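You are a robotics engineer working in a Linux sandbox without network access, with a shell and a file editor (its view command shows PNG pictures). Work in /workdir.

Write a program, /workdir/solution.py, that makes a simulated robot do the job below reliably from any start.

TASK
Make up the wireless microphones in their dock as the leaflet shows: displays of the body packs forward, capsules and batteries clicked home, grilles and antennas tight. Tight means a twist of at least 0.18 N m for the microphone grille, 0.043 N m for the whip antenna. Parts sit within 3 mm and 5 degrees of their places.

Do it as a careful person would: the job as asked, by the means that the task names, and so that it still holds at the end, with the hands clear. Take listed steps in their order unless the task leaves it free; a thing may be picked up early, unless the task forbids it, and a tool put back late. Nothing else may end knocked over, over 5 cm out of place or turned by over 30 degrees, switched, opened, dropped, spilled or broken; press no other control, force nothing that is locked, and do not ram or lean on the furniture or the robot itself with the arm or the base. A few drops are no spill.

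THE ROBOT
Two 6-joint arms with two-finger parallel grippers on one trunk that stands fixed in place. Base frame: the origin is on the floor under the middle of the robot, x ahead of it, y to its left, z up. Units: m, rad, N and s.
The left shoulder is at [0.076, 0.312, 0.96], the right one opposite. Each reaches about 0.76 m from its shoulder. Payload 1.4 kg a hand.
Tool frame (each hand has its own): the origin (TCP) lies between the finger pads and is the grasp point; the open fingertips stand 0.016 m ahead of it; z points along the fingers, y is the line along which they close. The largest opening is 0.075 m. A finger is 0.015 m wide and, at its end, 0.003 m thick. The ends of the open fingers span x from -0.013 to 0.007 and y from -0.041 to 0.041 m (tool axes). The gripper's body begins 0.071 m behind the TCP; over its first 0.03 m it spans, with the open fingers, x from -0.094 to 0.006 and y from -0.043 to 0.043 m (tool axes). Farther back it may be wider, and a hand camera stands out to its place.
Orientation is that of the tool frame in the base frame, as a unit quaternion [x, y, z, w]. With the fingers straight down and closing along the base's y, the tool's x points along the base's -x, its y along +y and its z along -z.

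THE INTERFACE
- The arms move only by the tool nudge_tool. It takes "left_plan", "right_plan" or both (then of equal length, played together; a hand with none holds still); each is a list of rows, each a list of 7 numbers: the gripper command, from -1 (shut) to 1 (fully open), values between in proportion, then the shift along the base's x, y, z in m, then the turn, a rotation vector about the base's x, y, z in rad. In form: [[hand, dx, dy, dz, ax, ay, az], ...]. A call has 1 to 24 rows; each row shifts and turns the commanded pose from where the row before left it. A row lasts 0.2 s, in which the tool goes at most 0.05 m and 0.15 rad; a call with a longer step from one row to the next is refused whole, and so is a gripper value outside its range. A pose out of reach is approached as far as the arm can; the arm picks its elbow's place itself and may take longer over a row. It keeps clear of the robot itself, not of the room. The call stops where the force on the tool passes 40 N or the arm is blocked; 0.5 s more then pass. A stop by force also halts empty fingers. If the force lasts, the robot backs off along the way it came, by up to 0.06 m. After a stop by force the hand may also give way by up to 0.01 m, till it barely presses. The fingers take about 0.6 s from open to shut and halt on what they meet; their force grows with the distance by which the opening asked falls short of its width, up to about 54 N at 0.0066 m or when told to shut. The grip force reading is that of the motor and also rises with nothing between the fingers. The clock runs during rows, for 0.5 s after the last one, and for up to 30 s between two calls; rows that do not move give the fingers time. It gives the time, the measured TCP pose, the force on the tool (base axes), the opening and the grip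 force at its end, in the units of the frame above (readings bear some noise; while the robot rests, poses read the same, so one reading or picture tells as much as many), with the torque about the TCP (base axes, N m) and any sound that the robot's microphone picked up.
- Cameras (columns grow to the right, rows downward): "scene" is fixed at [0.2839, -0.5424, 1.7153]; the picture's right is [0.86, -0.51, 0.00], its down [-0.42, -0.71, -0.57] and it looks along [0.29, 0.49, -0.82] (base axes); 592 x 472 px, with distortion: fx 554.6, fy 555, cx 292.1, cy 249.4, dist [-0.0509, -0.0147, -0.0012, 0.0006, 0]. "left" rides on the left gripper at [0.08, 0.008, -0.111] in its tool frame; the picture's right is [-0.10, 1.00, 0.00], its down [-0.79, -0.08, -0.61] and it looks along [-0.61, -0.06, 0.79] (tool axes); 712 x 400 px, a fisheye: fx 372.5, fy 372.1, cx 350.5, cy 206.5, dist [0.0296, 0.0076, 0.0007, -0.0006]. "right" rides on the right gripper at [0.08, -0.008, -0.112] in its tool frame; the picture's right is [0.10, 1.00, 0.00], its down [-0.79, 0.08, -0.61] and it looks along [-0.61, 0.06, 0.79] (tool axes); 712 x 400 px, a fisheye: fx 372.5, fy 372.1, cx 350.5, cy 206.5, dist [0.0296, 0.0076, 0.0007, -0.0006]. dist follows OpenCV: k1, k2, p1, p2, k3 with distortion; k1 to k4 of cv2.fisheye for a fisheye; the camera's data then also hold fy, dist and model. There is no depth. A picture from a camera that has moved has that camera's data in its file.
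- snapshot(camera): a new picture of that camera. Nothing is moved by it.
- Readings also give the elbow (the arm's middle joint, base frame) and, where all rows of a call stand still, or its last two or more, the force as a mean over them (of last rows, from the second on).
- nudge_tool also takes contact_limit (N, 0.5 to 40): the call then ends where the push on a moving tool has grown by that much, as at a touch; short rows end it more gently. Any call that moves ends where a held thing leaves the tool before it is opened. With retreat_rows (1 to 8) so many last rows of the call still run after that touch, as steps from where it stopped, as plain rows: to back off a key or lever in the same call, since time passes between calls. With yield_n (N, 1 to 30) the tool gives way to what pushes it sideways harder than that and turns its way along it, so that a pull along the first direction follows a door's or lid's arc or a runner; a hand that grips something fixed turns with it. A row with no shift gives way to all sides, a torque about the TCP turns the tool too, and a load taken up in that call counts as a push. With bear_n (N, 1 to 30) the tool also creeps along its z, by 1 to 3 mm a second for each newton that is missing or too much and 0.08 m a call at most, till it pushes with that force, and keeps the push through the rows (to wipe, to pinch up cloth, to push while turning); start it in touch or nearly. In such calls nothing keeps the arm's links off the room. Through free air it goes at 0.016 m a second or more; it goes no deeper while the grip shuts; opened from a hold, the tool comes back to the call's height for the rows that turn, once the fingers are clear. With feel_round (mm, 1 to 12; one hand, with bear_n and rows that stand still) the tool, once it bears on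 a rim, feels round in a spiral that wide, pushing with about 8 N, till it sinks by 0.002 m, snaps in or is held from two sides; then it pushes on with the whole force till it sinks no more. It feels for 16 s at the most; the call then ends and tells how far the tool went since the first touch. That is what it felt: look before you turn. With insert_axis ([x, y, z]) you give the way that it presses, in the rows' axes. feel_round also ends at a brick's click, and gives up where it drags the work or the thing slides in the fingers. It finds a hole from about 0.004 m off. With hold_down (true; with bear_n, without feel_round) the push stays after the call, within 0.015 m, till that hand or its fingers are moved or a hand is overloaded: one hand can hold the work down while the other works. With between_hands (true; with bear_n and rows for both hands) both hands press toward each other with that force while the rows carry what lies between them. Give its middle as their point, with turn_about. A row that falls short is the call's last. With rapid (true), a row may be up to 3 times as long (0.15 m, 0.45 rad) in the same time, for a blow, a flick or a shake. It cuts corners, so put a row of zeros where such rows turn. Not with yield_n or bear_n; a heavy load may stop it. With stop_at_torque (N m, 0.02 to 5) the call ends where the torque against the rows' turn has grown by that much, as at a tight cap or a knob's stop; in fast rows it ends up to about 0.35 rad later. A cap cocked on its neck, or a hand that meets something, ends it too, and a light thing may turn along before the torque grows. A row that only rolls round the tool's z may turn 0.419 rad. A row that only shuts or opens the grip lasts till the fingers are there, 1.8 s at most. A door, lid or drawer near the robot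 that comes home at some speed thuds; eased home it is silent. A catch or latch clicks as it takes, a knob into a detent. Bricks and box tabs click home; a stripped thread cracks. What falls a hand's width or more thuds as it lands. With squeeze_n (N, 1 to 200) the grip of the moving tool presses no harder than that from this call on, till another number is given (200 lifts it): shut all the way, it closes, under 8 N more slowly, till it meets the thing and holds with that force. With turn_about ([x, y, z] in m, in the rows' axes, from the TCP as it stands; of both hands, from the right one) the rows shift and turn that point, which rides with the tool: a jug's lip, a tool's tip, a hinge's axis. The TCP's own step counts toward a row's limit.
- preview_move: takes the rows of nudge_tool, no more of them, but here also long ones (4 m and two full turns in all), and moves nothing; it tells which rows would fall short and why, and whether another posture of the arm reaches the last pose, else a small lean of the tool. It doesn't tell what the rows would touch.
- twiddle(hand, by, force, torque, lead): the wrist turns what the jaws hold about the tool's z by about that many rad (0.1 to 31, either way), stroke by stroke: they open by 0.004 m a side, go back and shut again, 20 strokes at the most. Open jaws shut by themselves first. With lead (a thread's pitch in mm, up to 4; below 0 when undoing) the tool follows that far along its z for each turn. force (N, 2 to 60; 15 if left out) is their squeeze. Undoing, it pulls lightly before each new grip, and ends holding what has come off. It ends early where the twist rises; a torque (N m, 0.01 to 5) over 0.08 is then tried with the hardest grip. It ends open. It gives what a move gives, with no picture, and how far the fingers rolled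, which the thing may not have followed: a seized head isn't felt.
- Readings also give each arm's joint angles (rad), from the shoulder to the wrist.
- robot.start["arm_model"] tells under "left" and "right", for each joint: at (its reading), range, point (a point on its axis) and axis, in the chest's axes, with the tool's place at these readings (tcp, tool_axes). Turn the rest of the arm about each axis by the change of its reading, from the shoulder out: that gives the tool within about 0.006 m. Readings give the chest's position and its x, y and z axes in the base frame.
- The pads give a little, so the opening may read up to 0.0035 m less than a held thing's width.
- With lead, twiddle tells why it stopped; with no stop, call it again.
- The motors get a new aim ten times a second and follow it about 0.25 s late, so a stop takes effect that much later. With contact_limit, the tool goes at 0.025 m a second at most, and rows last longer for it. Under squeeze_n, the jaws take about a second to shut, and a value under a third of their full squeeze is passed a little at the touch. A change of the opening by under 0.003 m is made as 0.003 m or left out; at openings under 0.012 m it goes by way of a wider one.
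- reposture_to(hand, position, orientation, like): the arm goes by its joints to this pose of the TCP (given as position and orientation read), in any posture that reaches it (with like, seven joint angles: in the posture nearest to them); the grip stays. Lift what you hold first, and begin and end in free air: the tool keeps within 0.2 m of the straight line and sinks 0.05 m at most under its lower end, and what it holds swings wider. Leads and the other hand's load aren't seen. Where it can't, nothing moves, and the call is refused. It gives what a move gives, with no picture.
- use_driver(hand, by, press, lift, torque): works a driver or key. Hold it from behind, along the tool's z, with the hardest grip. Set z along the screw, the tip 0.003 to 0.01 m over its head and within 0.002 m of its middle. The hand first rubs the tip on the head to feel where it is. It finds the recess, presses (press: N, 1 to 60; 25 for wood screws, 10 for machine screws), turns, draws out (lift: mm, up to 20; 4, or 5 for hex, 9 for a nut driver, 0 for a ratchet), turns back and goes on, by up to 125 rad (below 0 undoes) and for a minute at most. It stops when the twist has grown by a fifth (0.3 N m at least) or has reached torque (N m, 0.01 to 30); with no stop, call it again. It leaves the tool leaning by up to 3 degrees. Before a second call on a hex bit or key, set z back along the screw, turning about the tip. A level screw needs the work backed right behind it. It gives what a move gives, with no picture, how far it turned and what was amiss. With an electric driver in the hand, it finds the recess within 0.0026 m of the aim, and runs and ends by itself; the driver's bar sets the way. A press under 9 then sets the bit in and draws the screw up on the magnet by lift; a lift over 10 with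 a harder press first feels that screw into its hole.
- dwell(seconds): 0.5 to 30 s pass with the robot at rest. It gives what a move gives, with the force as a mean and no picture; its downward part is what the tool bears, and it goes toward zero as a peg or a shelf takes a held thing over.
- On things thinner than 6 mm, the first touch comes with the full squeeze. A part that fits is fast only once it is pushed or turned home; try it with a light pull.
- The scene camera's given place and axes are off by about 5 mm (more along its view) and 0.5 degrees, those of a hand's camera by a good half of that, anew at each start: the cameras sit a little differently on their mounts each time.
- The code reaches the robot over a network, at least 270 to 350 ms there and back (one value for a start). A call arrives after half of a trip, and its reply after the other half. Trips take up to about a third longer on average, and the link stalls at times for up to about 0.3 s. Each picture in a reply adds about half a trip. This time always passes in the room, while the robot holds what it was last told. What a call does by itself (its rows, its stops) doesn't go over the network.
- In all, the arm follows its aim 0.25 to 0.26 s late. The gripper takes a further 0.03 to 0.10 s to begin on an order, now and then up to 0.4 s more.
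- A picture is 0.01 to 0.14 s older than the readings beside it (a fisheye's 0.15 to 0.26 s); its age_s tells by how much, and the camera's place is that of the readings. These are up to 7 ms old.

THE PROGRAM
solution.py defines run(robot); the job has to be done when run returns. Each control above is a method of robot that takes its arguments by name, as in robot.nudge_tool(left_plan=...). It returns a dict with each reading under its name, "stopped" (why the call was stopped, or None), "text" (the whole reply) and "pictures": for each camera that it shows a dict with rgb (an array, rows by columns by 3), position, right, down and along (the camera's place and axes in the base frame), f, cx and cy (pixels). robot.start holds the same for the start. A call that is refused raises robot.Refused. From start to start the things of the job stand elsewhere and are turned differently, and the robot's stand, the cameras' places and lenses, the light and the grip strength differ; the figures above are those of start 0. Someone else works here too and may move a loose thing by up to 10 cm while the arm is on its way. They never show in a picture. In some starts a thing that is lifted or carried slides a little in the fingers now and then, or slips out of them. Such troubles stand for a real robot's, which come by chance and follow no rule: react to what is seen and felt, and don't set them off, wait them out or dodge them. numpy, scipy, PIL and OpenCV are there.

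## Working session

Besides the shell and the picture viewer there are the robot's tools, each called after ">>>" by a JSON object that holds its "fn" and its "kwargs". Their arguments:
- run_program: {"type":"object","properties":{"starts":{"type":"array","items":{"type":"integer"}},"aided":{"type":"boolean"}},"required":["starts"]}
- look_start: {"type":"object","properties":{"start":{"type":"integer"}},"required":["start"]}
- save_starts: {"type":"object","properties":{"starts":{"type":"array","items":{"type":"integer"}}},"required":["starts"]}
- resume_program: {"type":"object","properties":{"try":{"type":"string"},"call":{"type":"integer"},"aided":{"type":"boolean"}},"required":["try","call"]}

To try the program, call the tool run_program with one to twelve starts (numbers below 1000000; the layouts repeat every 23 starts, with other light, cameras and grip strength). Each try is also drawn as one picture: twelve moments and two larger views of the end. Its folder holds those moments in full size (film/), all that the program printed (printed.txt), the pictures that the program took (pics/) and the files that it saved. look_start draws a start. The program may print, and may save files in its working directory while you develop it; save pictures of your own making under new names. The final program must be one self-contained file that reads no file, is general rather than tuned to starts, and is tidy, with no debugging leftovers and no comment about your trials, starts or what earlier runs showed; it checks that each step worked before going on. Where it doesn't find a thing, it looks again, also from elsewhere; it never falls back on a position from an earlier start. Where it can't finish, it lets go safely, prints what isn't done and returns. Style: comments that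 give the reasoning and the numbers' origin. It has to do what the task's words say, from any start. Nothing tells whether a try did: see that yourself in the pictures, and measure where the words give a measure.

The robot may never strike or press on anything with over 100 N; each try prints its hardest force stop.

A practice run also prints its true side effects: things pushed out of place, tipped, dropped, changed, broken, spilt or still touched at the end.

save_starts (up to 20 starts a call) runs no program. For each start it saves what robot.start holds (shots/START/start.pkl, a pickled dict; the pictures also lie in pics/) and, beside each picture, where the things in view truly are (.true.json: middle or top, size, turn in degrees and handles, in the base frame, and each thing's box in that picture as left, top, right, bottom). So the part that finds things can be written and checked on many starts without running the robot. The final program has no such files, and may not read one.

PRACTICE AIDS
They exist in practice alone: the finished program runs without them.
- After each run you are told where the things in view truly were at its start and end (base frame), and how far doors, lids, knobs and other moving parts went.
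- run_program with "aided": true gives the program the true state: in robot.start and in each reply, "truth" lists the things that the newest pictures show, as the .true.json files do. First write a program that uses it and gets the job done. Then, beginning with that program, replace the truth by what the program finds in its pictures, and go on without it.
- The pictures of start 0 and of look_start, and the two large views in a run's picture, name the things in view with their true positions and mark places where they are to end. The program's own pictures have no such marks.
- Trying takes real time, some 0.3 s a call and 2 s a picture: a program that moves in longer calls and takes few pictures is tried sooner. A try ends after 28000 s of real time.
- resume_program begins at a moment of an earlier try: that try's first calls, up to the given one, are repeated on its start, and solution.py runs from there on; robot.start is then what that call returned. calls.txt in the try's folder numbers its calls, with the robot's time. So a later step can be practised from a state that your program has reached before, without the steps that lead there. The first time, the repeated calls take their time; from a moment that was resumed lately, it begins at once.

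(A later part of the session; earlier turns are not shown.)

```bash
cd /workdir && export OPENBLAS_NUM_THREADS=1 PYTHONPATH=$PYTHONPATH:dev; cat dev/seg.sh; for r in 94 96 112; do echo "=== $r"; grep -n -E "drag|now|relocate|^==|: " runs/050_start$r/dbg.txt | grep -v "stroke\|creep" | cut -c1-220 | head -60; done
```

```text
#!/bin/sh
# dev/seg.sh RUN 'pattern' before after [nth] : squeezed log lines round a match
f=$(ls -d /workdir/runs/$1*/dbg.txt | tail -1); n=$(grep -n -- "$2" $f | sed -n "${5:-1}p" | cut -d: -f1)
sed -n "$((n-$3)),$((n+$4))p" $f | sed -E 's/ +/ /g; s/\[ /[/g; s/ [0-9.]+s / /' | cut -c1-${W:-150}
=== 94
1:== the dock  t=0
15:== CH1 handle  t=80
50:== CH2 handle  t=191
82:== CH1 red ring  t=285
84:  drag red ring 7 0.08 [inf 1.5 1.1 1.2 1.1 1.1 1.1 1.1 1.1 1.1 1.1 1.2 1.6 3.2 inf inf]
85:  drag red ring 1 0.08 [3.2 inf]
86:  drag red ring 1 0.08 [3.2 inf]
87:  drag red ring 1 0.08 [4.4 inf]
88:  drag dock 22 0.04 [inf inf inf inf inf inf inf inf inf inf inf inf inf inf inf inf inf inf 8.2 8.2 9.4 inf inf inf inf inf inf inf inf inf inf inf inf inf inf inf inf inf]
89:  drag right tilt 30 roll -74 [601.  -50.6 772.8] [-34.6  20.    0. ] [ -21.9   20.4    0.     0.     0.  -113.2] dock(590 60 765 y-90 t0)
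92:   dragged [ 20.5  -3.8  13.4   0.4 -81.4 -23.3]
96:   now [ 22.9 -22.1  -0.5   2.5   4.5 109.9] dock(590 60 765 y-90 t0)
97:  drag red ring 7 0.08 [inf inf 1.5 1.2 1.2 1.1 1.2 1.2 1.1 1.1 1.2 1.2 1.3 1.6 2.9 inf inf]
98:  drag red ring 1 0.08 [2.9 inf]
99:  drag red ring 1 0.08 [2.9 inf]
100:  drag red ring 1 0.08 [4.3 inf]
101:  drag red ring 1 0.08 [inf inf]
102:  drag red ring 1 0.14 [inf]
103:  drag dock 22 0.04 [inf inf inf inf inf inf inf inf inf inf inf inf inf inf inf inf inf inf 7.9 7.9 9.3 inf inf inf inf inf inf inf inf inf inf inf inf inf inf inf inf inf]
104:  drag right tilt 30 roll -74 [601.8 -52.5 772.8] [-34.6  20.    0. ] [ -21.9   20.4    0.     0.     0.  -113.4] dock(590 60 765 y-90 t0)
107:   dragged [ 22.  -10.7   8.6  -5.3 -80.1 -32.2]
111:   now [ 21.  -20.7  -0.4   2.3   3.  111.7] dock(589 60 765 y-90 t0)
112:  drag red ring 7 0.08 [inf inf 1.5 1.2 1.2 1.1 1.2 1.2 1.2 1.1 1.2 1.2 1.3 1.6 2.7 inf inf]
113:  drag red ring 1 0.08 [2.7 inf]
114:  drag red ring 1 0.08 [2.7 inf]
115:  drag red ring 1 0.08 [4.2 inf]
116:  drag red ring 1 0.08 [5.4 inf]
117:  drag red ring 1 0.08 [inf inf]
118:  drag red ring 1 0.14 [inf]
119:  drag red ring 1 0.08 [inf inf]
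120:  drag red ring 1 0.14 [inf]
121:  drag dock 22 0.04 [ inf  inf  inf  inf  inf  inf  inf  inf  inf  inf  inf  inf  inf  inf  inf  inf  inf  inf  7.7  7.7  9.2 10.4  inf  inf  inf  inf  inf  inf  inf  inf  inf  inf  inf  inf  inf  inf  inf]
122:  drag right tilt 30 roll -54 [600.9 -52.9 772.9] [-34.6  20.    0. ] [ -21.9   20.4    0.     0.     0.  -113.4] dock(589 60 765 y-90 t0)
125:   dragged [ 21.2  -7.4  11.2  -4.1 -84.1 -29.5]
129:   now [ 21.2 -20.5   0.   -0.9  -0.  110.3] dock(589 60 765 y-91 t0)
130:  drag red ring 7 0.08 [inf inf 1.5 1.2 1.2 1.1 1.2 1.2 1.2 1.2 1.2 1.2 1.3 1.6 2.7 inf inf]
131:  drag red ring 1 0.08 [2.7 inf]
132:  drag red ring 1 0.08 [2.8 inf]
133:  drag red ring 1 0.08 [3.7 inf]
134:  drag red ring 1 0.08 [4.3 inf]
135:  drag red ring 1 0.08 [inf inf]
136:  drag red ring 1 0.14 [inf]
137:  drag red ring 1 0.08 [inf inf]
138:  drag red ring 1 0.14 [inf]
139:  drag dock 22 0.04 [inf inf inf inf inf inf inf inf inf inf inf inf inf inf inf inf inf 7.7 7.8 8.7 9.3 inf inf inf inf inf inf inf inf inf inf inf inf inf inf inf]
140:  drag right tilt 30 roll -55 [599.9 -52.9 772.7] [-34.6  20.    0. ] [ -21.8   20.3    0.    -0.    -0.  -113.7] dock(589 60 765 y-91 t0)
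143:   dragged [ 21.2  -7.7  11.2  -5.7 -77.3 -28.8]
147:   now [ 20.9 -20.1   0.1  -0.3   1.2 106.2] dock(588 60 765 y-91 t0)
148:  drag red ring 7 0.08 [inf inf 1.5 1.2 1.2 1.1 1.2 1.2 1.2 1.2 1.2 1.2 1.3 1.6 2.7 inf inf]
149:  drag red ring 1 0.08 [2.7 inf]
150:  drag red ring 1 0.08 [2.8 inf]
151:  drag red ring 1 0.08 [2.9 inf]
152:  drag red ring 1 0.08 [4.2 inf]
153:  drag red ring 1 0.08 [inf inf]
154:  drag red ring 1 0.14 [inf]
155:  drag red ring 1 0.08 [inf inf]
156:  drag red ring 1 0.14 [inf]
157:  drag dock 22 0.04 [inf inf inf inf inf inf inf inf inf inf inf inf inf inf inf inf 7.7 7.8 7.9 9.2 inf inf inf inf inf inf inf inf inf inf inf inf inf inf]
158:  drag right tilt 30 roll 58 [598.2 -52.7 772.9] [-34.6  20.    0. ] [ -21.8   20.3    0.    -0.    -0.  -114.2] dock(588 60 765 y-91 t0)
161:   dragged [ 25.3 -10.9   9.8  -5.2 -82.9 -49.4]
=== 96
1:== the dock  t=0
15:== CH1 handle  t=80
64:== CH2 handle  t=203
96:== CH1 red ring  t=321
117:== CH2 blue ring  t=379
138:== CH1 capsule  t=436
194:   [380] heard: snap
199:== CH2 capsule  t=618
233:   [454] heard: snap
239:== CH1 grille  t=742
284:== CH2 grille  t=1137
331:== CH3 black pack  t=1546
332:  drag dock 13 0.04 [inf inf inf inf inf inf inf inf inf inf inf inf inf inf inf inf inf inf inf inf inf inf inf inf inf inf inf inf inf inf inf inf inf inf inf inf inf inf inf inf inf inf inf]
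333:  drag dock 13 0.07 [inf inf inf inf inf inf inf inf inf inf inf inf inf inf inf inf inf inf inf inf inf inf inf inf inf inf inf inf inf inf]
334:  drag dock 13 0.1 [inf inf inf inf inf inf inf inf inf 3.4 inf 3.1 inf inf inf inf inf inf inf inf inf inf inf inf inf inf inf]
335:  drag left tilt 30 roll -76 [677.6 315.7 773.4] [-96.6  25.9   0. ] [-90.    6.5   0.    0.   -0.  181.6] dock(563 292 765 y9 t0)
338:   dragged [  32.3   -3.1   18.8   -0.7 -119.8   11.7]
340:CH3 black pack: the left arm did not get where it was sent
342:== CH3 black pack  t=1596
346:  drag dock 14 0.04 [inf inf inf inf inf inf inf inf inf inf inf inf inf inf inf inf inf inf inf inf inf inf inf inf inf inf inf inf inf inf inf inf inf inf inf inf inf inf inf inf inf inf inf inf inf]
347:  drag dock 14 0.07 [inf inf inf inf inf inf inf inf inf inf inf inf 2.4 inf 2.  3.9 2.  2.9 2.1 2.6 2.6 3.  inf inf inf inf inf inf inf inf inf inf inf inf]
348:  drag left tilt 30 roll 58 [652.2 352.7 773.6] [-67.6  18.1   0. ] [-59.6   2.6   0.   -0.   -0.  155.5] dock(543 312 765 y19 t0)
351:   dragged [ 18.7   3.7  10.8  -2.  -80.3  -0.6]
356:   now [ 45.6  13.2  -0.6 -11.2   5.4 -24. ] dock(528 328 765 y26 t0)
530:CH3 black pack: the CH3 black pack did not go in
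540:== CH3 black pack  t=2465
546:  drag dock 14 0.04 [inf inf inf inf inf inf inf inf inf inf inf inf inf inf inf inf 1.7 inf 1.4 3.5 1.4 2.1 1.4 1.9 1.6 1.9 2.4 2.3 inf inf inf inf inf inf inf inf inf inf inf inf inf inf]
547:  drag left tilt 15 roll 87 [630.7 381.4 771.9] [-38.6  10.4   0. ] [-32.6   1.    0.   -0.    0.   98.9] dock(528 329 765 y26 t0)
553:   dragged [ 14.4 -13.4   4.4 -38.1 -60.7 -39.8]
558:   now [ 31.3  -2.4   0.4  -2.4   2.7 -95.2] dock(527 329 765 y26 t0)
584:== CH4 beige pack  t=2621
585:  drag dock 6 0.04 [inf inf inf inf inf inf inf inf 1.6 1.2 1.1 1.  1.  1.1 1.4 2.7 inf inf inf inf inf inf inf inf]
586:  drag left tilt 30 roll 1 [629.1 381.8 772.6] [-38.6  10.4   0. ] [-32.4   1.    0.   -0.    0.   99.8] dock(527 329 765 y26 t0)
589:CH4 beige pack: the dock is not where it was thought to be
591:== CH4 beige pack  t=2663
595:  drag dock 6 0.04 [inf inf inf inf inf inf inf inf 1.6 1.2 1.  1.  1.  1.1 1.4 2.7 inf inf inf inf inf inf inf inf]
596:  drag left tilt 30 roll 1 [629.7 382.8 772.5] [-38.6  10.4   0. ] [-32.4   1.    0.   -0.    0.  100. ] dock(527 329 765 y26 t0)
599:CH4 beige pack: the dock is not where it was thought to be
601:== CH4 beige pack  t=2707
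605:  drag dock 6 0.04 [inf inf inf inf inf inf inf inf 1.6 1.2 1.  1.  1.  1.1 1.4 2.9 inf inf inf inf inf inf inf inf]
606:  drag left tilt 30 roll 1 [629.9 382.7 772.6] [-38.6  10.4   0. ] [-32.4   1.    0.   -0.    0.   99.9] dock(527 329 765 y26 t0)
608:CH4 beige pack: the dock is not where it was thought to be
610:== CH4 beige pack  t=2748
614:  drag dock 6 0.04 [inf inf inf inf inf inf inf inf 1.8 1.2 1.  1.  1.  1.1 1.5 4.7 inf inf inf inf inf inf inf inf]
615:  drag left tilt 30 roll 1 [630.8 382.4 772.9] [-38.6  10.4   0. ] [-32.4   1.    0.   -0.    0.   99.7] dock(527 329 765 y26 t0)
621:CH4 beige pack: the dock is not where it was thought to be
623:== CH4 beige pack  t=2789
627:  drag dock 6 0.04 [inf inf inf inf inf inf inf inf 1.7 1.2 1.  0.9 1.  1.1 1.4 4.1 inf inf inf inf inf inf inf inf]
628:  drag left tilt 30 roll 1 [630.1 383.  773.2] [-38.6  10.4   0. ] [-32.4   1.    0.   -0.    0.  100. ] dock(527 329 765 y26 t0)
631:CH4 beige pack: the dock is not where it was thought to be
633:== CH4 beige pack  t=2833
637:  drag dock 6 0.04 [inf inf inf inf inf inf inf inf 1.7 1.1 1.  0.9 0.9 1.1 1.4 4.1 inf inf inf inf inf inf inf inf]
638:  drag left tilt 30 roll 1 [630.2 382.9 772.8] [-38.6  10.4   0. ] [-32.4   1.    0.   -0.    0.   99.8] dock(527 329 765 y26 t0)
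643:CH4 beige pack: the dock is not where it was thought to be
645:== CH4 beige pack  t=2867
649:  drag dock 6 0.04 [inf inf inf inf inf inf inf inf 1.8 1.2 1.  1.  1.  1.1 1.6 inf inf inf inf inf inf inf inf inf]
650:  drag left tilt 30 roll 1 [630.9 382.  773. ] [-38.6  10.4   0. ] [-32.4   1.    0.   -0.    0.   99.4] dock(527 329 765 y26 t0)
652:CH4 beige pack: the dock is not where it was thought to be
654:== CH4 beige pack  t=2913
658:  drag dock 6 0.04 [inf inf inf inf inf inf inf inf 1.9 1.2 1.  1.  1.  1.1 1.6 inf inf inf inf inf inf inf inf inf]
=== 112
1:== the dock  t=0
19:== CH1 handle  t=129
44:== CH2 handle  t=202
70:== CH1 red ring  t=271
91:== CH2 blue ring  t=337
114:== CH1 capsule  t=441
137:   [292] heard: snap
143:== CH2 capsule  t=530
145:CH2 capsule: the capsule is gone from its place
147:== CH2 capsule  t=564
191:   [419] heard: snap
197:== CH1 grille  t=831
241:== CH2 grille  t=1236
246:CH2 grille: the left arm did not get where it was sent
248:== CH2 grille  t=1265
295:CH2 grille: the CH2 grille did not come tight
297:== CH2 grille  t=1773
315:== CH3 black pack  t=2001
354:== CH4 beige pack  t=2101
586:CH4 beige pack: the CH4 beige pack did not go in
594:== CH4 beige pack  t=2757
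628:== CH3 antenna  t=2852
672:== CH4 antenna  t=3276
778:== CH3 battery  t=3886
818:   [2251] heard: snap
823:== CH4 battery  t=4059
825:  relocate battery ['gap', 'skews'] 5.8 right 50.0 19 1
828:CH4 battery: the jaws did not close on the battery
830:== CH4 battery  t=4140
832:CH4 battery: no grasp brings it to its place
834:== CH4 battery  t=4186
835:CH4 battery: no grasp brings it to its place
837:== CH4 battery  t=4186
838:CH4 battery: no grasp brings it to its place
845:== CH4 battery  t=4275
846:CH4 battery: no grasp brings it to its place
848:== CH4 battery  t=4311
849:CH4 battery: no grasp brings it to its place
851:== CH4 battery  t=4311
852:CH4 battery: no grasp brings it to its place
859:not done: CH4 battery
```

```bash
cd /workdir && export OPENBLAS_NUM_THREADS=1 PYTHONPATH=$PYTHONPATH:dev; W=210 dev/seg.sh 050_start112 '== CH4 beige pack' 0 62
```

```text
== CH4 beige pack t=2101
 legs [('right', 10, 8, 0.5, 1.7), ('right', 65, 2, 2.3, 1.3)]
 look 158 [1080] right poor:beige pack 275/0.56 
 look 159 [1083] right poor:beige pack 314/0.47 
 look 160 [1089] right poor:beige pack 273/0.57 
 look 161 [1092] right poor:beige pack 286/0.47 
 weight beige pack [0.7]
 look 162 [1099] right 
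 legs [('right', 65, 2, 1.1, 1.3)]
 look 163 [1103] right poor:red ring 9/0.44 
 look 164 [1106] right 
 look 165 [1110] right poor:beige pack 257/0.57 
 look 166 [1113] right poor:beige pack 292/0.55 
 look 167 [1116] left 
 look 168 [1117] right poor:beige pack 289/0.59 
 look 169 [1120] left 
 look 170 [1121] right poor:beige pack 294/0.54 
 hop [0. 0.] lined up [1.1 0.9 4.9 0.1 4.6 2.1] beige (652 31 836 y-56 t4)
 set in [0.8 -0. -3.2 -2.1 11.4 2. ] beige (652 30 829 y-56 t5)
 creep 0.0 to go 31.7 [2.3 -0.3 0. 6.6 -2.9 -1.7] beige (653 30 827 y-56 t4)
 creep -0.4 to go 31.2 [1.4 0.4 0. 7.1 -4.9 -0.4] beige (653 30 827 y-56 t4)
 creep -0.9 to go 30.8 [1.4 0.4 0. 3.9 -5.8 -2.3] beige (653 30 827 y-56 t4)
 creep -1.4 to go 30.4 [1.2 0.8 0. 4. -6. -2.3] beige (653 30 827 y-56 t4)
 creep -1.9 to go 30.6 [1.2 0.6 0. 5.3 -7.1 -3. ] beige (653 30 827 y-56 t4)
 creep -2.4 to go 30.3 [0.5 0.5 0. 5.7 -11.3 -0.8] beige (653 30 827 y-56 t3)
 creep -2.9 to go 29.8 [1.4 0.8 -0. 0. 2. 0.2] beige (653 30 827 y-56 t4)
 creep -3.0 to go 29.9 [1.4 0.8 -0. -0.6 -0.1 -0.6] beige (653 30 827 y-56 t4)
 creep -3.0 to go 29.9 [1.3 0.5 0. -0.2 -2.2 -1.8] beige (653 30 827 y-56 t4)
 look 171 [1138] right 
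 look 172 [1140] left 
 look 173 [1141] right 
 look 174 [1145] left 
 look 175 [1146] right poor:beige pack 293/0.54 
 look 176 [1157] left 
 look 177 [1158] right poor:beige pack 296/0.59, grille 34/0.60 
 hop [0. 0.] lined up [1.9 0.6 7.8 -3.4 -0.4 -12.7] beige (653 30 840 y-56 t5)
 set in [1.6 0.1 -3.4 -6. 5.8 -11.2] beige (653 30 829 y-56 t5)
 creep 0.0 to go 31.6 [2. 1.6 0. 3.9 -7.9 0.9] beige (653 31 827 y-56 t4)
 creep -0.4 to go 31.1 [1.9 1.4 0. 6.2 -6.8 0.4] beige (653 31 827 y-56 t4)
 creep -0.9 to go 31.1 [1.9 1.5 0. 4.6 -7.1 -0.4] beige (653 31 827 y-55 t4)
 creep -1.4 to go 31.2 [1.5 1.4 0. 5.3 -8.9 -0.7] beige (653 31 827 y-55 t4)
 creep -1.9 to go 30.4 [1.4 1.3 0. 5.2 -8.8 -0.7] beige (653 31 827 y-56 t4)
 creep -2.4 to go 30.4 [0.8 1.2 0. 6.8 -13.2 -0.9] beige (653 31 827 y-56 t4)
 creep -2.9 to go 29.9 [1.5 1.6 0. 1.4 -2.4 -1.9] beige (653 31 827 y-56 t5)
 creep -3.0 to go 29.9 [1.5 1.1 0. 2.4 -3.6 0.8] beige (653 31 827 y-55 t4)
 creep -3.0 to go 30.1 [1.7 0.7 0. 2.9 -5.6 -0.2] beige (653 31 827 y-56 t4)
 look 178 [1174] right poor:beige pack 294/0.56, grille 33/0.56 
 look 179 [1178] left 
 look 180 [1179] right poor:beige pack 291/0.57 
 look 181 [1190] left 
 look 182 [1191] right 
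 look 183 [1194] left 
 look 184 [1195] right poor:beige pack 292/0.55 
 hop [1.1 0. ] lined up [2. 0.3 6.7 0.8 3.2 -17.4] beige (654 30 838 y-56 t4)
 set in [0.5 -0.6 -3.4 -4. 13.1 -15.3] beige (653 30 829 y-56 t4)
 creep 0.0 to go 31.8 [1.2 0.6 0. 5.4 -6. -2.8] beige (653 31 827 y-55 t3)
 creep -0.5 to go 30.8 [1. 0.7 0. 6.3 -6.3 -0.4] beige (653 31 827 y-55 t3)
 creep -0.9 to go 30.7 [1. 0.7 0. 5.1 -8. -1.5] beige (653 31 827 y-55 t3)
 creep -1.4 to go 30.7 [0.8 0.8 0. 5.1 -7.9 -1.5] beige (653 31 827 y-55 t3)
 creep -1.9 to go 30.4 [0.6 1. 0. 5. -7.7 -1.4] beige (653 31 827 y-55 t3)
 creep -2.4 to go 30.5 [0.5 0.5 0. 6. -9. 1.3] beige (653 31 827 y-55 t3)
 creep -2.9 to go 29.7 [1. 0.8 0. 1.2 0.5 -0.7] beige (653 31 828 y-55 t4)
 creep -3.0 to go 30.1 [0.8 0.1 0. 5.1 -8. -1.8] beige (653 31 827 y-55 t3)
```

```bash
cd /workdir && cat dev/dbg.py; sed -n 1,221p src/b_shapes.py | grep -n -i -B1 -A12 "def pack\|PACK" | head -80
```

```text
# ---------------- development helpers (not in the final program) ----------------
import pickle, time, os
np.set_printoptions(precision=1, suppress=True, linewidth=200)
TRUE_SHAPES = {'charging dock': DOCK, 'parts holder': HOLDER, 'microphone handle': HANDLE, 'red channel ring': RED_RING,
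               'blue channel ring': BLUE_RING, 'microphone capsule': CAPSULE, 'microphone grille': GRILLE, 'whip antenna': ANTENNA,
               'slim battery': BATTERY, 'black body pack': BLACK_PACK, 'beige body pack': BEIGE_PACK, 'leaflet': LEAFLET}
def true_pose(t):
    shape = TRUE_SHAPES[t['name']]; yaw = t['yaw'] * DEG
    if shape is LEAFLET: return shift(*t['centre'][:2], TABLE_Z) @ rot_z(yaw) @ shift(0, -0.0965, 0)
    if t['tilt'] < 20:
        return shift(*t['centre'][:2], t['foot_top_z'][0]) @ rot_z(yaw) @ shift(-shape.centre[0], -shape.centre[1], 0)
    return resting(shape, RESTS[shape][0], t['centre'], yaw + {HANDLE: 90, CAPSULE: 0, BATTERY: -90, ANTENNA: 0}[shape] * DEG)
def things_from_truth(world, truth):
    for t in truth:
        shape = TRUE_SHAPES.get(t['name'])
        if shape and not any(x.shape is shape and np.linalg.norm(x.middle[:2] - t['centre'][:2]) < .02 + .1*(x.shape is LEAFLET) for x in world.things):
            x = next(x for x in world.lost if x.shape is shape); world.lost.remove(x); world.things.append(x); x.rest_on(None, true_pose(t), RESTING)
def overlay(view, bodies, count, scale=2):
    im = cv2.resize(view.rgb, None, fx=scale, fy=scale, interpolation=cv2.INTER_CUBIC)
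    e = Edges(view, bodies, range(count), 2.5)
    if len(e.owner):
        for u in (view.project(e.points(bodies)) + 0.5) * scale - 0.5:
            cv2.circle(im, (int(round(u[0] * 8)), int(round(u[1] * 8))), 5, (255, 255, 0), -1, cv2.LINE_8, 3)
    return im[::-1, ::-1] if view.fisheye else im
LIVE = not os.path.exists('NOTES.md')
class Spy:
    """Wraps the robot: logs calls."""
    def __init__(s, robot):
        s.r = robot; s.start = robot.start; s.Refused = robot.Refused; s.n = 0; s.truth = robot.start.get('truth'); s.t = 0
        if LIVE: s.f = open('log.pkl', 'wb'); pickle.dump(s.start, s.f)
    def __getattr__(s, name):
        def call(**kw):
            if LIVE and s.t > CAP[0]: raise SystemExit('time cap')
            r = getattr(s.r, name)(**kw); s.n += 1
            if name == 'preview_move':
                if 'short by' in r['text']: print('   [%d] preview: %s' % (s.n, r['text'][:300].replace('\n', ' | ')))
                if LIVE: pickle.dump((s.n, name, kw, r, LOOKS[0] + 1), s.f)
                return r
            s.truth = r.get('truth'); s.last = r
            if name == 'snapshot': s.picture = r['pictures'][kw['camera']]
            if LIVE: pickle.dump((s.n, name, kw, {k: v for k, v in r.items() if k != 'pictures'}, LOOKS[0] + 1), s.f); s.f.flush()
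            s.t = r.get('time', s.t)
            extra = [l for l in r['text'].split('\n') if 'short' in l or not l.startswith(('time', 'left', 'right', 'chest', 'taken'))]
            if name == 'nudge_tool' and (r['stopped'] or any(w in r['text'] for w in ('sound', 'short', 'heard', 'click'))): print('   [%d] %s' % (s.n, ' | '.join(extra)[:400]))
            return r
        return call
LOOKS, CAP = [0], [5200]
_look = World.look
def look_logged(self, arm=None):
    t0 = time.process_time(); before = {t: t.T for t in self.things}
    seen = _look(self, arm); LOOKS[0] += 1; k = LOOKS[0]; view = self.view; side = arm.side if arm else 'scene'
    a = arm or self.arms[0]
    bodies = [(t.shape, t.T) for t in self.things] + a.bodies()[::-1] + a.partner.bodies()
    os.makedirs('ov' if LIVE else '/tmp/ov', exist_ok=True)
    cv2.imwrite(('ov/%03d.jpg' if LIVE else '/tmp/ov/%03d.jpg') % k, overlay(view, bodies, len(self.things) + 2)[..., ::-1])
    if LIVE: pickle.dump(dict(picture=self.robot.picture, T=view.T, bodies=[(s.name, T) for s, T in bodies], truth=self.robot.truth, width=a.width, side=side), open('ov/%03d.pkl' % k, 'wb'))
    bad = ['%s %.0f/%.2f' % (f.shape.name, n, a) for f, (n, a) in seen.items() if n > 8 and a < 0.6]
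    news = ['-' + t.name for t in before if t not in self.things] + ['+' + t.name for t in self.things if t not in before] + ['~' + t.name for t in self.things if t in before and t.loose and not same_pose(t.shape, before[t], t.T, .008)]
    print('   look %d [%d] %s %.1fs' % (k, self.robot.n, side, time.process_time() - t0), 'poor:' + ', '.join(bad) if bad else '', ' '.join(news) if k > 2 else '')
    return seen
World.look = look_logged
def vs_truth(world, thing):
    c = [t for t in world.robot.truth or [] if TRUE_SHAPES.get(t['name']) is thing.shape]
    if not c: return 'no truth'
    t = min(c, key=lambda t: np.linalg.norm(t['centre'] - thing.middle))
    return 'true %s c=%s z=%s yaw %s tilt %s; est-true %s' % (thing.name, t['centre'], t['foot_top_z'], t['yaw'], t['tilt'], (thing.middle - t['centre']) * 1e3)
def _ids(robot):
    ids = {k: v for k, v in globals().items() if isinstance(v, (Shape, Grasps, Fit)) or (isinstance(v, type) and v.__module__ == Shape.__module__)}
    ids.update({'f0': FINGERS[0], 'f1': FINGERS[1], 'robot': robot}); ids.update({'fit%d' % i: f for i, f in enumerate(FITS.values())}); return ids
def checkpoint(robot, obj):
    back = {id(v): k for k, v in _ids(robot).items()}
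    class P(pickle.Pickler):
        def persistent_id(s, o): return back.get(id(o))
    obj.world.view = None; obj.looks = LOOKS[0]
    if LIVE:
        with open('ck%d.pkl' % robot.n, 'wb') as f: P(f).dump(obj)
    print('CHECKPOINT', robot.n)
def restore(robot, run, n):
    import glob; ids = _ids(robot)
    class U(pickle.Unpickler):
        def persistent_load(s, k): return ids[k]
    robot.n = n
    job = U(open(glob.glob('/workdir/runs/%s*/ck%d.pkl' % (run, n))[0], 'rb')).load(); LOOKS[0] = getattr(job, 'looks', 0)
    return job
def tr(world, *things):
    out = []
    for thing in things:
        c = [t for t in world.robot.truth or [] if TRUE_SHAPES.get(t['name']) is thing.shape]
        t = min(c, key=lambda t: np.linalg.norm(t['centre'] - thing.middle)) if c else None
        out.append('%s(%.0f %.0f %.0f y%.0f t%.0f)' % (thing.name[:6], *np.array(t['centre']) * 1e3, t['yaw'], t['tilt']) if t else '-')
    return ' '.join(out)
import builtins
_OUT = []
def print(*a, **k):
    if not _OUT: _OUT.append(open('dbg.txt', 'w', buffering=1) if LIVE else None)
    builtins.print(*a, file=_OUT[0])
MISS = []
_learn = Lag.learn
def learn_logged(self, q, lean, lag, travelled):
    MISS.append(np.r_[travelled, jacobian(self.side, q)[:3] @ (self.at(q, lean) - lag) * 1e3]); return _learn(self, q, lean, lag, travelled)
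Lag.learn = learn_logged
def lag_report(w):
    M = np.array(MISS)
    for lo, hi in ((0, .03), (.03, .3), (.3, 9)):
        m = M[(M[:, 0] >= lo) & (M[:, 0] < hi)]
        if len(m): print('moves %.2f-%.2f: n=%d rms' % (lo, hi, len(m)), np.sqrt((m[:, 1:] ** 2).mean(0)), 'max', np.abs(m[:, 1:]).max(0))
    for a in w.arms: print(a.side, a.lag.estimate.x[:24].reshape(4, 6) * 1e3)
159-
160:def body_pack(name, colour):
161-    """The display is on the -y face and the belt clip on the +y face."""
162-    return Shape(name, [block(32, 11.9, 4.3, 0, 81.1, colour), tube(2.8, 81.1, 88.3, GOLD, at=(22, 0)),
163-                        patch((-27, 9.4), (-7.2, 7.2), 81.1, np.multiply(colour, 0.4)),
164-                        brick((-21.3, 21.3), (-12, -11.9), (56.7, 74.2), (122, 138, 108), flat=True),
165-                        brick((-11.1, 11.1), (11.9, 15.7), (2, 68), (110, 132, 116), trust=0.5, vague=True)])
166-
167-
168:BLACK_PACK, BEIGE_PACK = body_pack('black pack', (50, 56, 52)), body_pack('beige pack', (192, 174, 128))
169-
170-# The gripper, in the tool frame. A finger's y counts from its pad.
171-HAND_COLOUR = (38, 38, 38)
172-
173-
174-def finger(sign):
175-    def section(z, back, inner, outer):
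176-        return [(x, sign * y, z) for x in (6.5, back) for y in (inner, outer)]
177-    tip, kink = section(16.5, -3.5, 0, 2.5), section(-8, -22.5, 1, 8)
178-    root = section(-49, -54, 4.4, 25) + section(-60, -62, 4.8, 25)
179-    slide = brick((-94, 5), (0, sign * 25), (-72, -60), HAND_COLOUR, trust=0)
180-    return Shape('finger', [Solid(tip + kink, HAND_COLOUR), Solid(kink + root, HAND_COLOUR, trust=0), slide])
--
202-         BATTERY: [lying(7, 0, np.pi / 2), UPRIGHT]}
203:FALLEN_PACK = [lying(12, 0, np.pi / 2), lying(15.7, 0, -np.pi / 2), lying(32), lying(32, 0, np.pi)]
204:FALLS = {CAPSULE: [upside_down(CAPSULE)], GRILLE: [lying(17, 0.2)], BLACK_PACK: FALLEN_PACK, BEIGE_PACK: FALLEN_PACK,
205-         BATTERY: [upside_down(BATTERY), lying(18.1)]}
206-ROUND = (HANDLE, RED_RING, BLUE_RING, CAPSULE, GRILLE, ANTENNA)
207-ANTENNA_HOLES = shift(np.array([-62, -22, 22, 62]) * MM, 0, 4 * MM)  # in the holder, whichever way round it is
208-
209-
210-def same_pose(shape, A, B, within):
211-    """Whether two poses of a shape are about the same, but for its symmetry."""
212-    across = angle_between(A[:3, 0], B[:3, 0])
213-    across = 0 if shape in ROUND else min(across, np.pi - across) if shape in (BATTERY, HOLDER) else across
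214-    return (np.linalg.norm(place(A, shape.centre) - place(B, shape.centre)) < within
215-            and max(across, angle_between(A[:3, 2], B[:3, 2])) < 25 * DEG)
216-
```

```bash
cd /workdir && export OPENBLAS_NUM_THREADS=1 PYTHONPATH=$PYTHONPATH:dev; cat dev/ovs.py; python3 dev/ovs.py 050_start112 2 0.55 - 164 165 167 168
```

```text
import sys,glob,cv2,numpy as np
# ovs.py RUN cols scale crop|- idx...
d=sorted(glob.glob(f'runs/{sys.argv[1]}*'))[-1]; cols=int(sys.argv[2]); sc=float(sys.argv[3]); ims=[]
for k in sys.argv[5:]:
    im=cv2.imread(f'{d}/ov/{int(k):03d}.jpg')
    if sys.argv[4]!='-': x0,y0,x1,y1=[2*int(v) for v in sys.argv[4].split(',')]; im=im[y0:y1,x0:x1]
    im=cv2.resize(im,None,fx=sc/2,fy=sc/2,interpolation=cv2.INTER_AREA); cv2.putText(im,k,(3,15),0,.6,(0,255,255),2); ims.append(im)
while len(ims)%cols: ims.append(0*ims[0])
cv2.imwrite('view/a.png',np.vstack([np.hstack(ims[i:i+cols]) for i in range(0,len(ims),cols)]))
```

View /workdir/view/a.png

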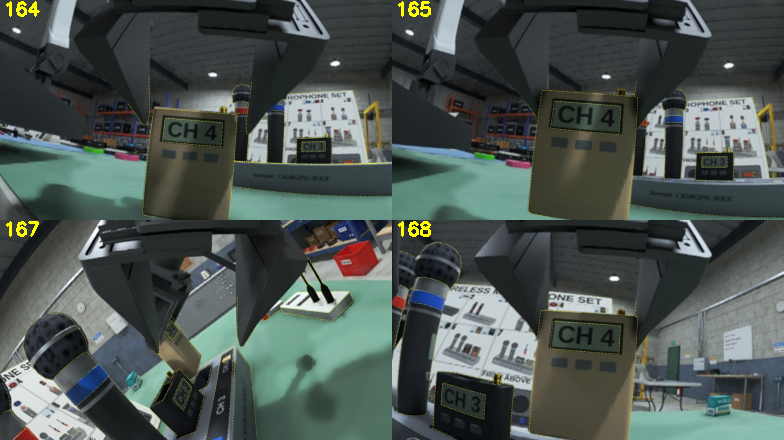

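```bash
cd /workdir && export OPENBLAS_NUM_THREADS=1 PYTHONPATH=$PYTHONPATH:dev; python3 - <<'E'
import cv2,numpy as np
d='runs/050_start112/ov/'
a=cv2.imread(d+'168.jpg')[280:800,440:960]; b=cv2.imread(d+'167.jpg')[330:590,520:780]
b=cv2.resize(b,(520,520),interpolation=cv2.INTER_CUBIC)
cv2.imwrite('view/a.png',np.hstack([a,b]))
E
cat src/c_vision.py
```

```text
# ----------------------------------------------------------------------------
# Cameras
# ----------------------------------------------------------------------------
def camera_pose(picture):
    u, _, vt = np.linalg.svd(np.column_stack([picture['right'], picture['down'], picture['along']]))
    return pose(u @ vt, picture['position'])


class View:
    """A picture with its lens and the pose from which it was taken."""

    def __init__(self, picture, T):
        self.T, self.rgb = T, picture['rgb']
        self.focal = np.array([picture['f'], picture['fy']])
        self.middle = np.array([picture['cx'], picture['cy']])
        self.dist, self.fisheye = np.asarray(picture['dist'], float), picture['model'] == 'fisheye'
        self.size = np.array(self.rgb.shape[1::-1])

    @cached_property
    def smooth(self):
        return cv2.GaussianBlur(self.rgb.astype(np.float32), (0, 0), 0.7)

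    @property
    def eye(self):
        return self.T[:3, 3]

    def stretch(self, angle):
        k, a2 = self.dist, np.minimum(angle ** 2, 2.5)
        return 1 + a2 * (k[0] + a2 * (k[1] + a2 * (k[2] + a2 * k[3])))

    def project(self, points):
        c = (np.asarray(points, float) - self.eye) @ self.T[:3, :3]
        if self.fisheye:
            r = np.hypot(c[..., 0], c[..., 1]) + 1e-12
            angle = np.arctan2(r, c[..., 2])
            return c[..., :2] * (angle * self.stretch(angle) / r)[..., None] * self.focal + self.middle
        k1, k2, p1, p2, k3 = self.dist
        a, b = np.moveaxis(c[..., :2] / np.maximum(c[..., 2:], 1e-3), -1, 0)
        r2 = np.minimum(a * a + b * b, 1.0)
        k = 1 + r2 * (k1 + r2 * (k2 + r2 * k3))
        return np.stack([a * k + 2 * p1 * a * b + p2 * (r2 + 2 * a * a),
                         b * k + p1 * (r2 + 2 * b * b) + 2 * p2 * a * b], -1) * self.focal + self.middle

    def rates(self, points):
        """How each point's pixel moves for a twist (shift at the base's origin, turn) of what it lies on."""
        step = self.project(points + 1e-5 * np.eye(3)[:, None]) - self.project(points)
        slope = step.transpose(1, 2, 0) / 1e-5
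        return np.concatenate([slope, np.cross(points[:, None], slope)], -1)

    def grain(self, point):
        """The size of a pixel at that point."""
        return np.linalg.norm(point - self.eye) / self.focal[0]

    def rays(self, pixels):
        xy = (np.asarray(pixels, float).reshape(-1, 2) - self.middle) / self.focal
        if self.fisheye:
            bent = angle = np.linalg.norm(xy, axis=1) + 1e-12
            for _ in range(5):
                angle = bent / self.stretch(angle)
            c = np.c_[xy * (np.sin(angle) / bent)[:, None], np.cos(angle)]
        else:
            xy = cv2.undistortPoints(xy[:, None], np.eye(3), self.dist)[:, 0] if len(xy) else xy
            c = unit(np.c_[xy, np.ones(len(xy))])
        return c @ self.T[:3, :3].T

    def on_level(self, rays, z):
        return self.eye + rays * ((z - self.eye[2]) / np.minimum(rays[:, 2], -1e-3))[:, None]

    def shows(self, pixels, border=4):
        within = (pixels > border) & (pixels < self.size - 1 - border)
        return within[..., 0] & within[..., 1]

    def colours(self, pixels):
        """Colours at a 2-d array of pixel positions."""
        return cv2.remap(self.smooth, pixels.astype(np.float32), None, cv2.INTER_LINEAR,
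                         borderMode=cv2.BORDER_REPLICATE)


def render(eye, rays, bodies):
    """Depth, colour and owner along these rays for a list of (shape, pose). An unknown colour is nan."""
    depth, owner = np.full(len(rays), np.inf), np.full(len(rays), -1)
    on_table = rays[:, 2] * 1.0 < TABLE_Z - eye[2]
    colour = np.where(on_table[:, None], TABLE_COLOUR, np.nan)
    for index, (shape, T) in enumerate(bodies):
        R = T[:3, :3]
        to_centre = R @ shape.centre + T[:3, 3] - eye
        along = rays @ to_centre
        near = np.nonzero((to_centre @ to_centre - along ** 2 < shape.radius ** 2) & (along > -shape.radius))[0]
        if not len(near):
            continue
        local_eye, local_rays = (eye - T[:3, 3]) @ R, rays[near] @ R
        for solid in shape.solids:
            met, reach, face = solid.hits(local_eye, local_rays)
            front = reach < depth[near[met]]
            met = near[met[front]]
            depth[met], owner[met] = reach[front], index
            # The light comes from above, so upright faces are darker than level ones.
            colour[met] = solid.colour * (0.66 + 0.34 * solid.normals[face[front]] @ R[2])[:, None]
    return depth, colour, owner


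class Edges:
    """Points on the visible edges of some of the bodies, with the change of colour expected across each."""

    def __init__(self, view, bodies, wanted, spacing):
        ends, owner, trust = [np.zeros((0, 2, 3))], [], []
        for index in wanted:
            shape, T = bodies[index]
            eye = (view.eye - T[:3, 3]) @ T[:3, :3]
            for solid in shape.solids:
                if solid.trust:
                    ends.append(place(T, solid.outline(eye)))
                    owner += [index] * len(ends[-1])
                    trust += [solid.trust] * len(ends[-1])
        ends, owner, trust = np.vstack(ends), np.array(owner, int), np.array(trust)
        length = np.linalg.norm(np.diff(view.project(ends), axis=1)[:, 0], axis=1) / spacing
        count = np.clip(np.floor(length + np.arange(len(length)) * 0.618 % 1), 0, 80).astype(int)
        edge = np.repeat(np.arange(len(count)), count)
        part = (np.arange(len(edge)) - np.repeat(np.cumsum(count) - count, count) + 0.5) / count[edge]
        points = ends[edge, 0] + (ends[edge, 1] - ends[edge, 0]) * part[:, None]
        inside = view.shows(view.project(points))
        points, edge = points[inside], edge[inside]
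        pixels, owner = view.project(points), owner[edge]
        along = unit(view.project(points + 1e-4 * unit(ends[edge, 1] - ends[edge, 0])) - pixels)
        normals = np.c_[-along[:, 1], along[:, 0]]
        beside = pixels + np.array([1.2, -1.2, 3, -3])[:, None, None] * normals
        depth, colour, seen = (a.reshape(4, len(points), *a.shape[1:]) for a in render(view.eye, view.rays(beside), bodies))
        own = np.linalg.norm(points - view.eye, axis=1)
        hidden = ((depth < own - 2 * MM) & (seen != owner)).any(0) | (depth[:2].max(0) < own - 3 * MM)
        change = colour[0] - colour[1]
        unknown = np.isnan(change[:, 0])
        change = np.nan_to_num(change)
        contrast = np.linalg.norm(change, axis=1)
        # An edge within a body that has another close by is easily mistaken for that one.
        crowded = (seen[:2] == owner).all(0) & ~(np.linalg.norm(colour[2:] - colour[:2], axis=2) < 20).all(0)
        keep = ~hidden & ~crowded & ((contrast > 22) | unknown) & (seen[:2] == owner).any(0)
        self.weight = (trust[edge] * np.where(unknown, 0.4, np.minimum(contrast / 70, 1)))[keep]
        self.owner, self.normals, self.change = owner[keep], normals[keep], unit(change)[keep]
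        self.local = points[keep]
        for index in np.unique(self.owner):
            self.local[self.owner == index] = place(inverse(bodies[index][1]), self.local[self.owner == index])

    def points(self, bodies):
        T = np.array([T for _, T in bodies])[self.owner]
        return np.einsum('nij,nj->ni', T[:, :3, :3], self.local) + T[:, :3, 3]

    def search(self, view, pixels, reach):
        """The three best steps of the expected colour across each edge: offsets in pixels, and strengths up to 1."""
        at = np.arange(-np.ceil(reach.max()) - 1.5, np.ceil(reach.max()) + 1.6, 0.5)
        profile = view.colours(pixels[:, None] + at[:, None] * self.normals[:, None])
        slope = profile[:, 2:] - profile[:, :-2]
        size = np.linalg.norm(slope, axis=2)
        agreeing = np.maximum(np.einsum('nsk,nk->ns', slope, self.change), 0) ** 2 / (size + 1e-6)
        score = np.where(self.change.any(1)[:, None], agreeing, size)
        a, b, c = score[:, :-2], score[:, 1:-1], score[:, 2:]
        peak = (b > a) & (b >= c) & (b > 4) & (np.abs(at[2:-2]) <= reach[:, None])
        offset = at[2:-2] + peak * 0.25 * (a - c) / np.minimum(a - 2 * b + c, -1e-6)
        best = np.argsort(-b * peak, axis=1)[:, :3]
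        return np.take_along_axis(offset, best, 1), np.minimum(np.take_along_axis(b * peak, best, 1) / 25, 1)


# ----------------------------------------------------------------------------
# The estimate: one Kalman filter over a tree of frames. Its states are the
# errors of both arms and cameras and the pose of each thing in its parent, so
# a picture of a part in the hand and of its seat sharpens their difference.
# ----------------------------------------------------------------------------
def adjoint(R, origin):
    """Twist (shift at the base's origin, turn) for a shift and turn in axes R about a point."""
    A = np.zeros((6, 6))
    A[:3, :3] = A[3:, 3:] = R
    A[:3, 3:] = np.cross(origin, R.T).T
    return A


class Estimate:
    def __init__(self):
        self.x, self.cov = np.zeros(0), np.zeros((0, 0))

    def add(self, spread, mean=0.0):
        slot = slice(len(self.x), len(self.x) + len(spread))
        self.x, self.cov = np.pad(self.x, (0, len(spread))), np.pad(self.cov, (0, len(spread)))
        self.reset(slot, spread, mean)
        return slot

    def reset(self, slot, spread, mean=0.0):
        self.cov[slot], self.cov[:, slot], self.x[slot] = 0, 0, mean
        self.loosen(slot, spread)

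    def loosen(self, slot, spread):
        self.cov[slot, slot] += np.diag(np.square(spread)) if np.ndim(spread) == 1 else spread @ spread.T

    def fade(self, slot, keep, spread):
        """Let a passing error die away and a new one of that spread take its place."""
        self.x[slot] *= keep
        self.cov[slot] *= keep
        self.cov[:, slot] *= keep
        self.loosen(slot, np.asarray(spread) * np.sqrt(1 - keep ** 2))

    def observe(self, H, value, noise):
        gain = np.linalg.solve(H @ self.cov @ H.T + np.diag(np.square(noise)), H @ self.cov).T
        self.x = self.x + gain @ (value - H @ self.x)
        self.cov = self.cov - gain @ H @ self.cov


def spread_of(shift_mm, turn_deg):
    return np.r_[np.broadcast_to(shift_mm, 3) * MM, np.broadcast_to(turn_deg, 3) * DEG]


class Frame:
    """A pose in a parent frame (None: the room). Its error is counted in the parent's axes."""

    def __init__(self, estimate, parent, local, spread, shape=None):
        self.estimate, self.shape = estimate, shape
        self.slot = estimate.add(spread)
        self.put(parent, local, spread)

    def put(self, parent, local, spread, pivot=None):
        self.parent, self.origin = parent, local
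        self.estimate.reset(self.slot, np.zeros(6))
        self.loosen(spread, pivot)

    def hang_on(self, parent, spread):
        """Change the parent and stay in place."""
        self.put(parent, inverse(parent.T) @ self.T if parent else self.T, spread)

    def loosen(self, spread, pivot=None):
        """Add doubt. Its turns go about `pivot` (in the parent's frame), else about the shape's middle."""
        if pivot is None:
            pivot = place(self.local, self.shape.centre if self.shape else np.zeros(3))
        self.estimate.loosen(self.slot, adjoint(np.eye(3), pivot - self.local[:3, 3]) * spread)

    @property
    def local(self):
        return moved(self.origin, self.estimate.x[self.slot])

    @property
    def T(self):
        return self.parent.T @ self.local if self.parent else self.local

    def rates(self):
        """The frame's twist for each state of the estimate."""
        above = self.parent.T if self.parent else np.eye(4)
        A = self.parent.rates() if self.parent else np.zeros((6, len(self.estimate.x)))
        A[:, self.slot] = adjoint(above[:3, :3], (above @ self.local)[:3, 3])
        return A


def fit_edges(view, camera, frames, screens):
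    """Move the estimate till the frames' edges lie on the picture's.

    `screens` are further (shape, pose) that only hide things. Gives the new covariance and, for each
    frame, the length of edge in view and the share of it that was found.
    """
    estimate, count = camera.estimate, len(frames)
    start, cov, own = estimate.x.copy(), estimate.cov, np.zeros((count, 6))

    def posed():
        view.T = camera.T
        return [(f.shape, moved(f.T, own[i])) for i, f in enumerate(frames)] + screens

    bodies = posed()
    seeing = camera.rates()
    A = np.vstack([f.rates() - seeing for f in frames])
    about = np.array([adjoint(np.eye(3), T[:3, 3]) for _, T in bodies[:count]])
    prior = A @ cov @ A.T
    blocks = [slice(6 * i, 6 * i + 6) for i in range(count)]
    for i, b in enumerate(blocks):
        # Shading and shapes are never modelled exactly, so a picture may have a whole body some 0.4 pixels off.
        middle = place(bodies[i][1], frames[i].shape.centre)
        slack = adjoint(np.eye(3), middle) * spread_of(0.15, 0.25) * max(view.grain(middle) / (0.4 * MM), 1)
        prior[b, b] += slack @ slack.T
    twist, reach, edges, travel = np.zeros(6 * count), None, None, np.inf
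    for final in (False,) * 6 + (True,):
        if travel > 1.5:
            edges, travel = Edges(view, bodies, range(count), 3.0), 0.0
        if not len(edges.owner):
            estimate.x = start
            return cov, np.zeros(count), np.zeros(count)
        points = edges.points(bodies)
        J, pixels = np.einsum('nd,ndk->nk', edges.normals, view.rates(points)), view.project(points)
        mine = [edges.owner == i for i in range(count)]
        if reach is None:
            doubt = [np.sqrt(np.max(np.sum(J[m] @ prior[b, b] * J[m], 1), initial=0)) for m, b in zip(mine, blocks)]
            reach = np.clip(3 * np.array(doubt), 3.0, 36.0)
        offset, strength = edges.search(view, pixels, reach[edges.owner])
        offset += np.sum(J * twist.reshape(-1, 6)[edges.owner], 1)[:, None]
        before = twist
        # Each edge is drawn softly to its candidates; the softness shrinks as the pose settles.
        for softness in np.geomspace(0.6, 0.2, 6):
            scale = np.maximum(softness * reach, 0.6)[edges.owner, None]
            miss = offset - np.sum(J * twist.reshape(-1, 6)[edges.owner], 1)[:, None]
            share = strength * np.exp(-0.5 * (miss / scale) ** 2)
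            share *= edges.weight[:, None] / (share.sum(1, keepdims=True) + 0.1) / (2 * scale) ** 2
            H, pull = np.zeros_like(prior), np.zeros(len(twist))
            for m, b in zip(mine, blocks):
                H[b, b], pull[b] = J[m].T @ (J[m] * share[m].sum(1)[:, None]), J[m].T @ (share * offset)[m].sum(1)
            gain = np.linalg.inv(np.eye(len(twist)) + H @ prior)
            twist = prior @ gain @ pull
        estimate.x = start + cov @ A.T @ gain @ pull
        own = np.linalg.solve(about, (twist - A @ (estimate.x - start)).reshape(-1, 6, 1))[..., 0]
        bodies = posed()
        step = np.abs(np.sum(J * (twist - before).reshape(-1, 6)[edges.owner], 1)).max()
        travel += step
        if final or (reach.max() <= 3.0 and step < 0.5):
            break
        reach = np.maximum(reach * 0.55, 3.0)
    found = ((np.abs(miss) < 1.2) & (strength > 0.2)).any(1)
    length = np.array([edges.weight[m].sum() for m in mine])
    agreed = np.array([edges.weight[m & found].sum() for m in mine]) / np.maximum(length, 1e-9)
    lever = A @ cov
    cov = cov - lever.T @ gain @ H @ lever
    return (cov + cov.T) / 2, length, agreed


def fit_alone(view, shape, T, play, screens):
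    """Fit one shape's edges from a pose on, changing nothing else. Gives its pose, edge length and share found."""
    estimate = Estimate()
    frame = Frame(estimate, None, T, play, shape)
    _, length, agreed = fit_edges(view, Frame(estimate, None, view.T, np.zeros(6)), [frame], screens)
    return frame.T, length[0], agreed[0]
```

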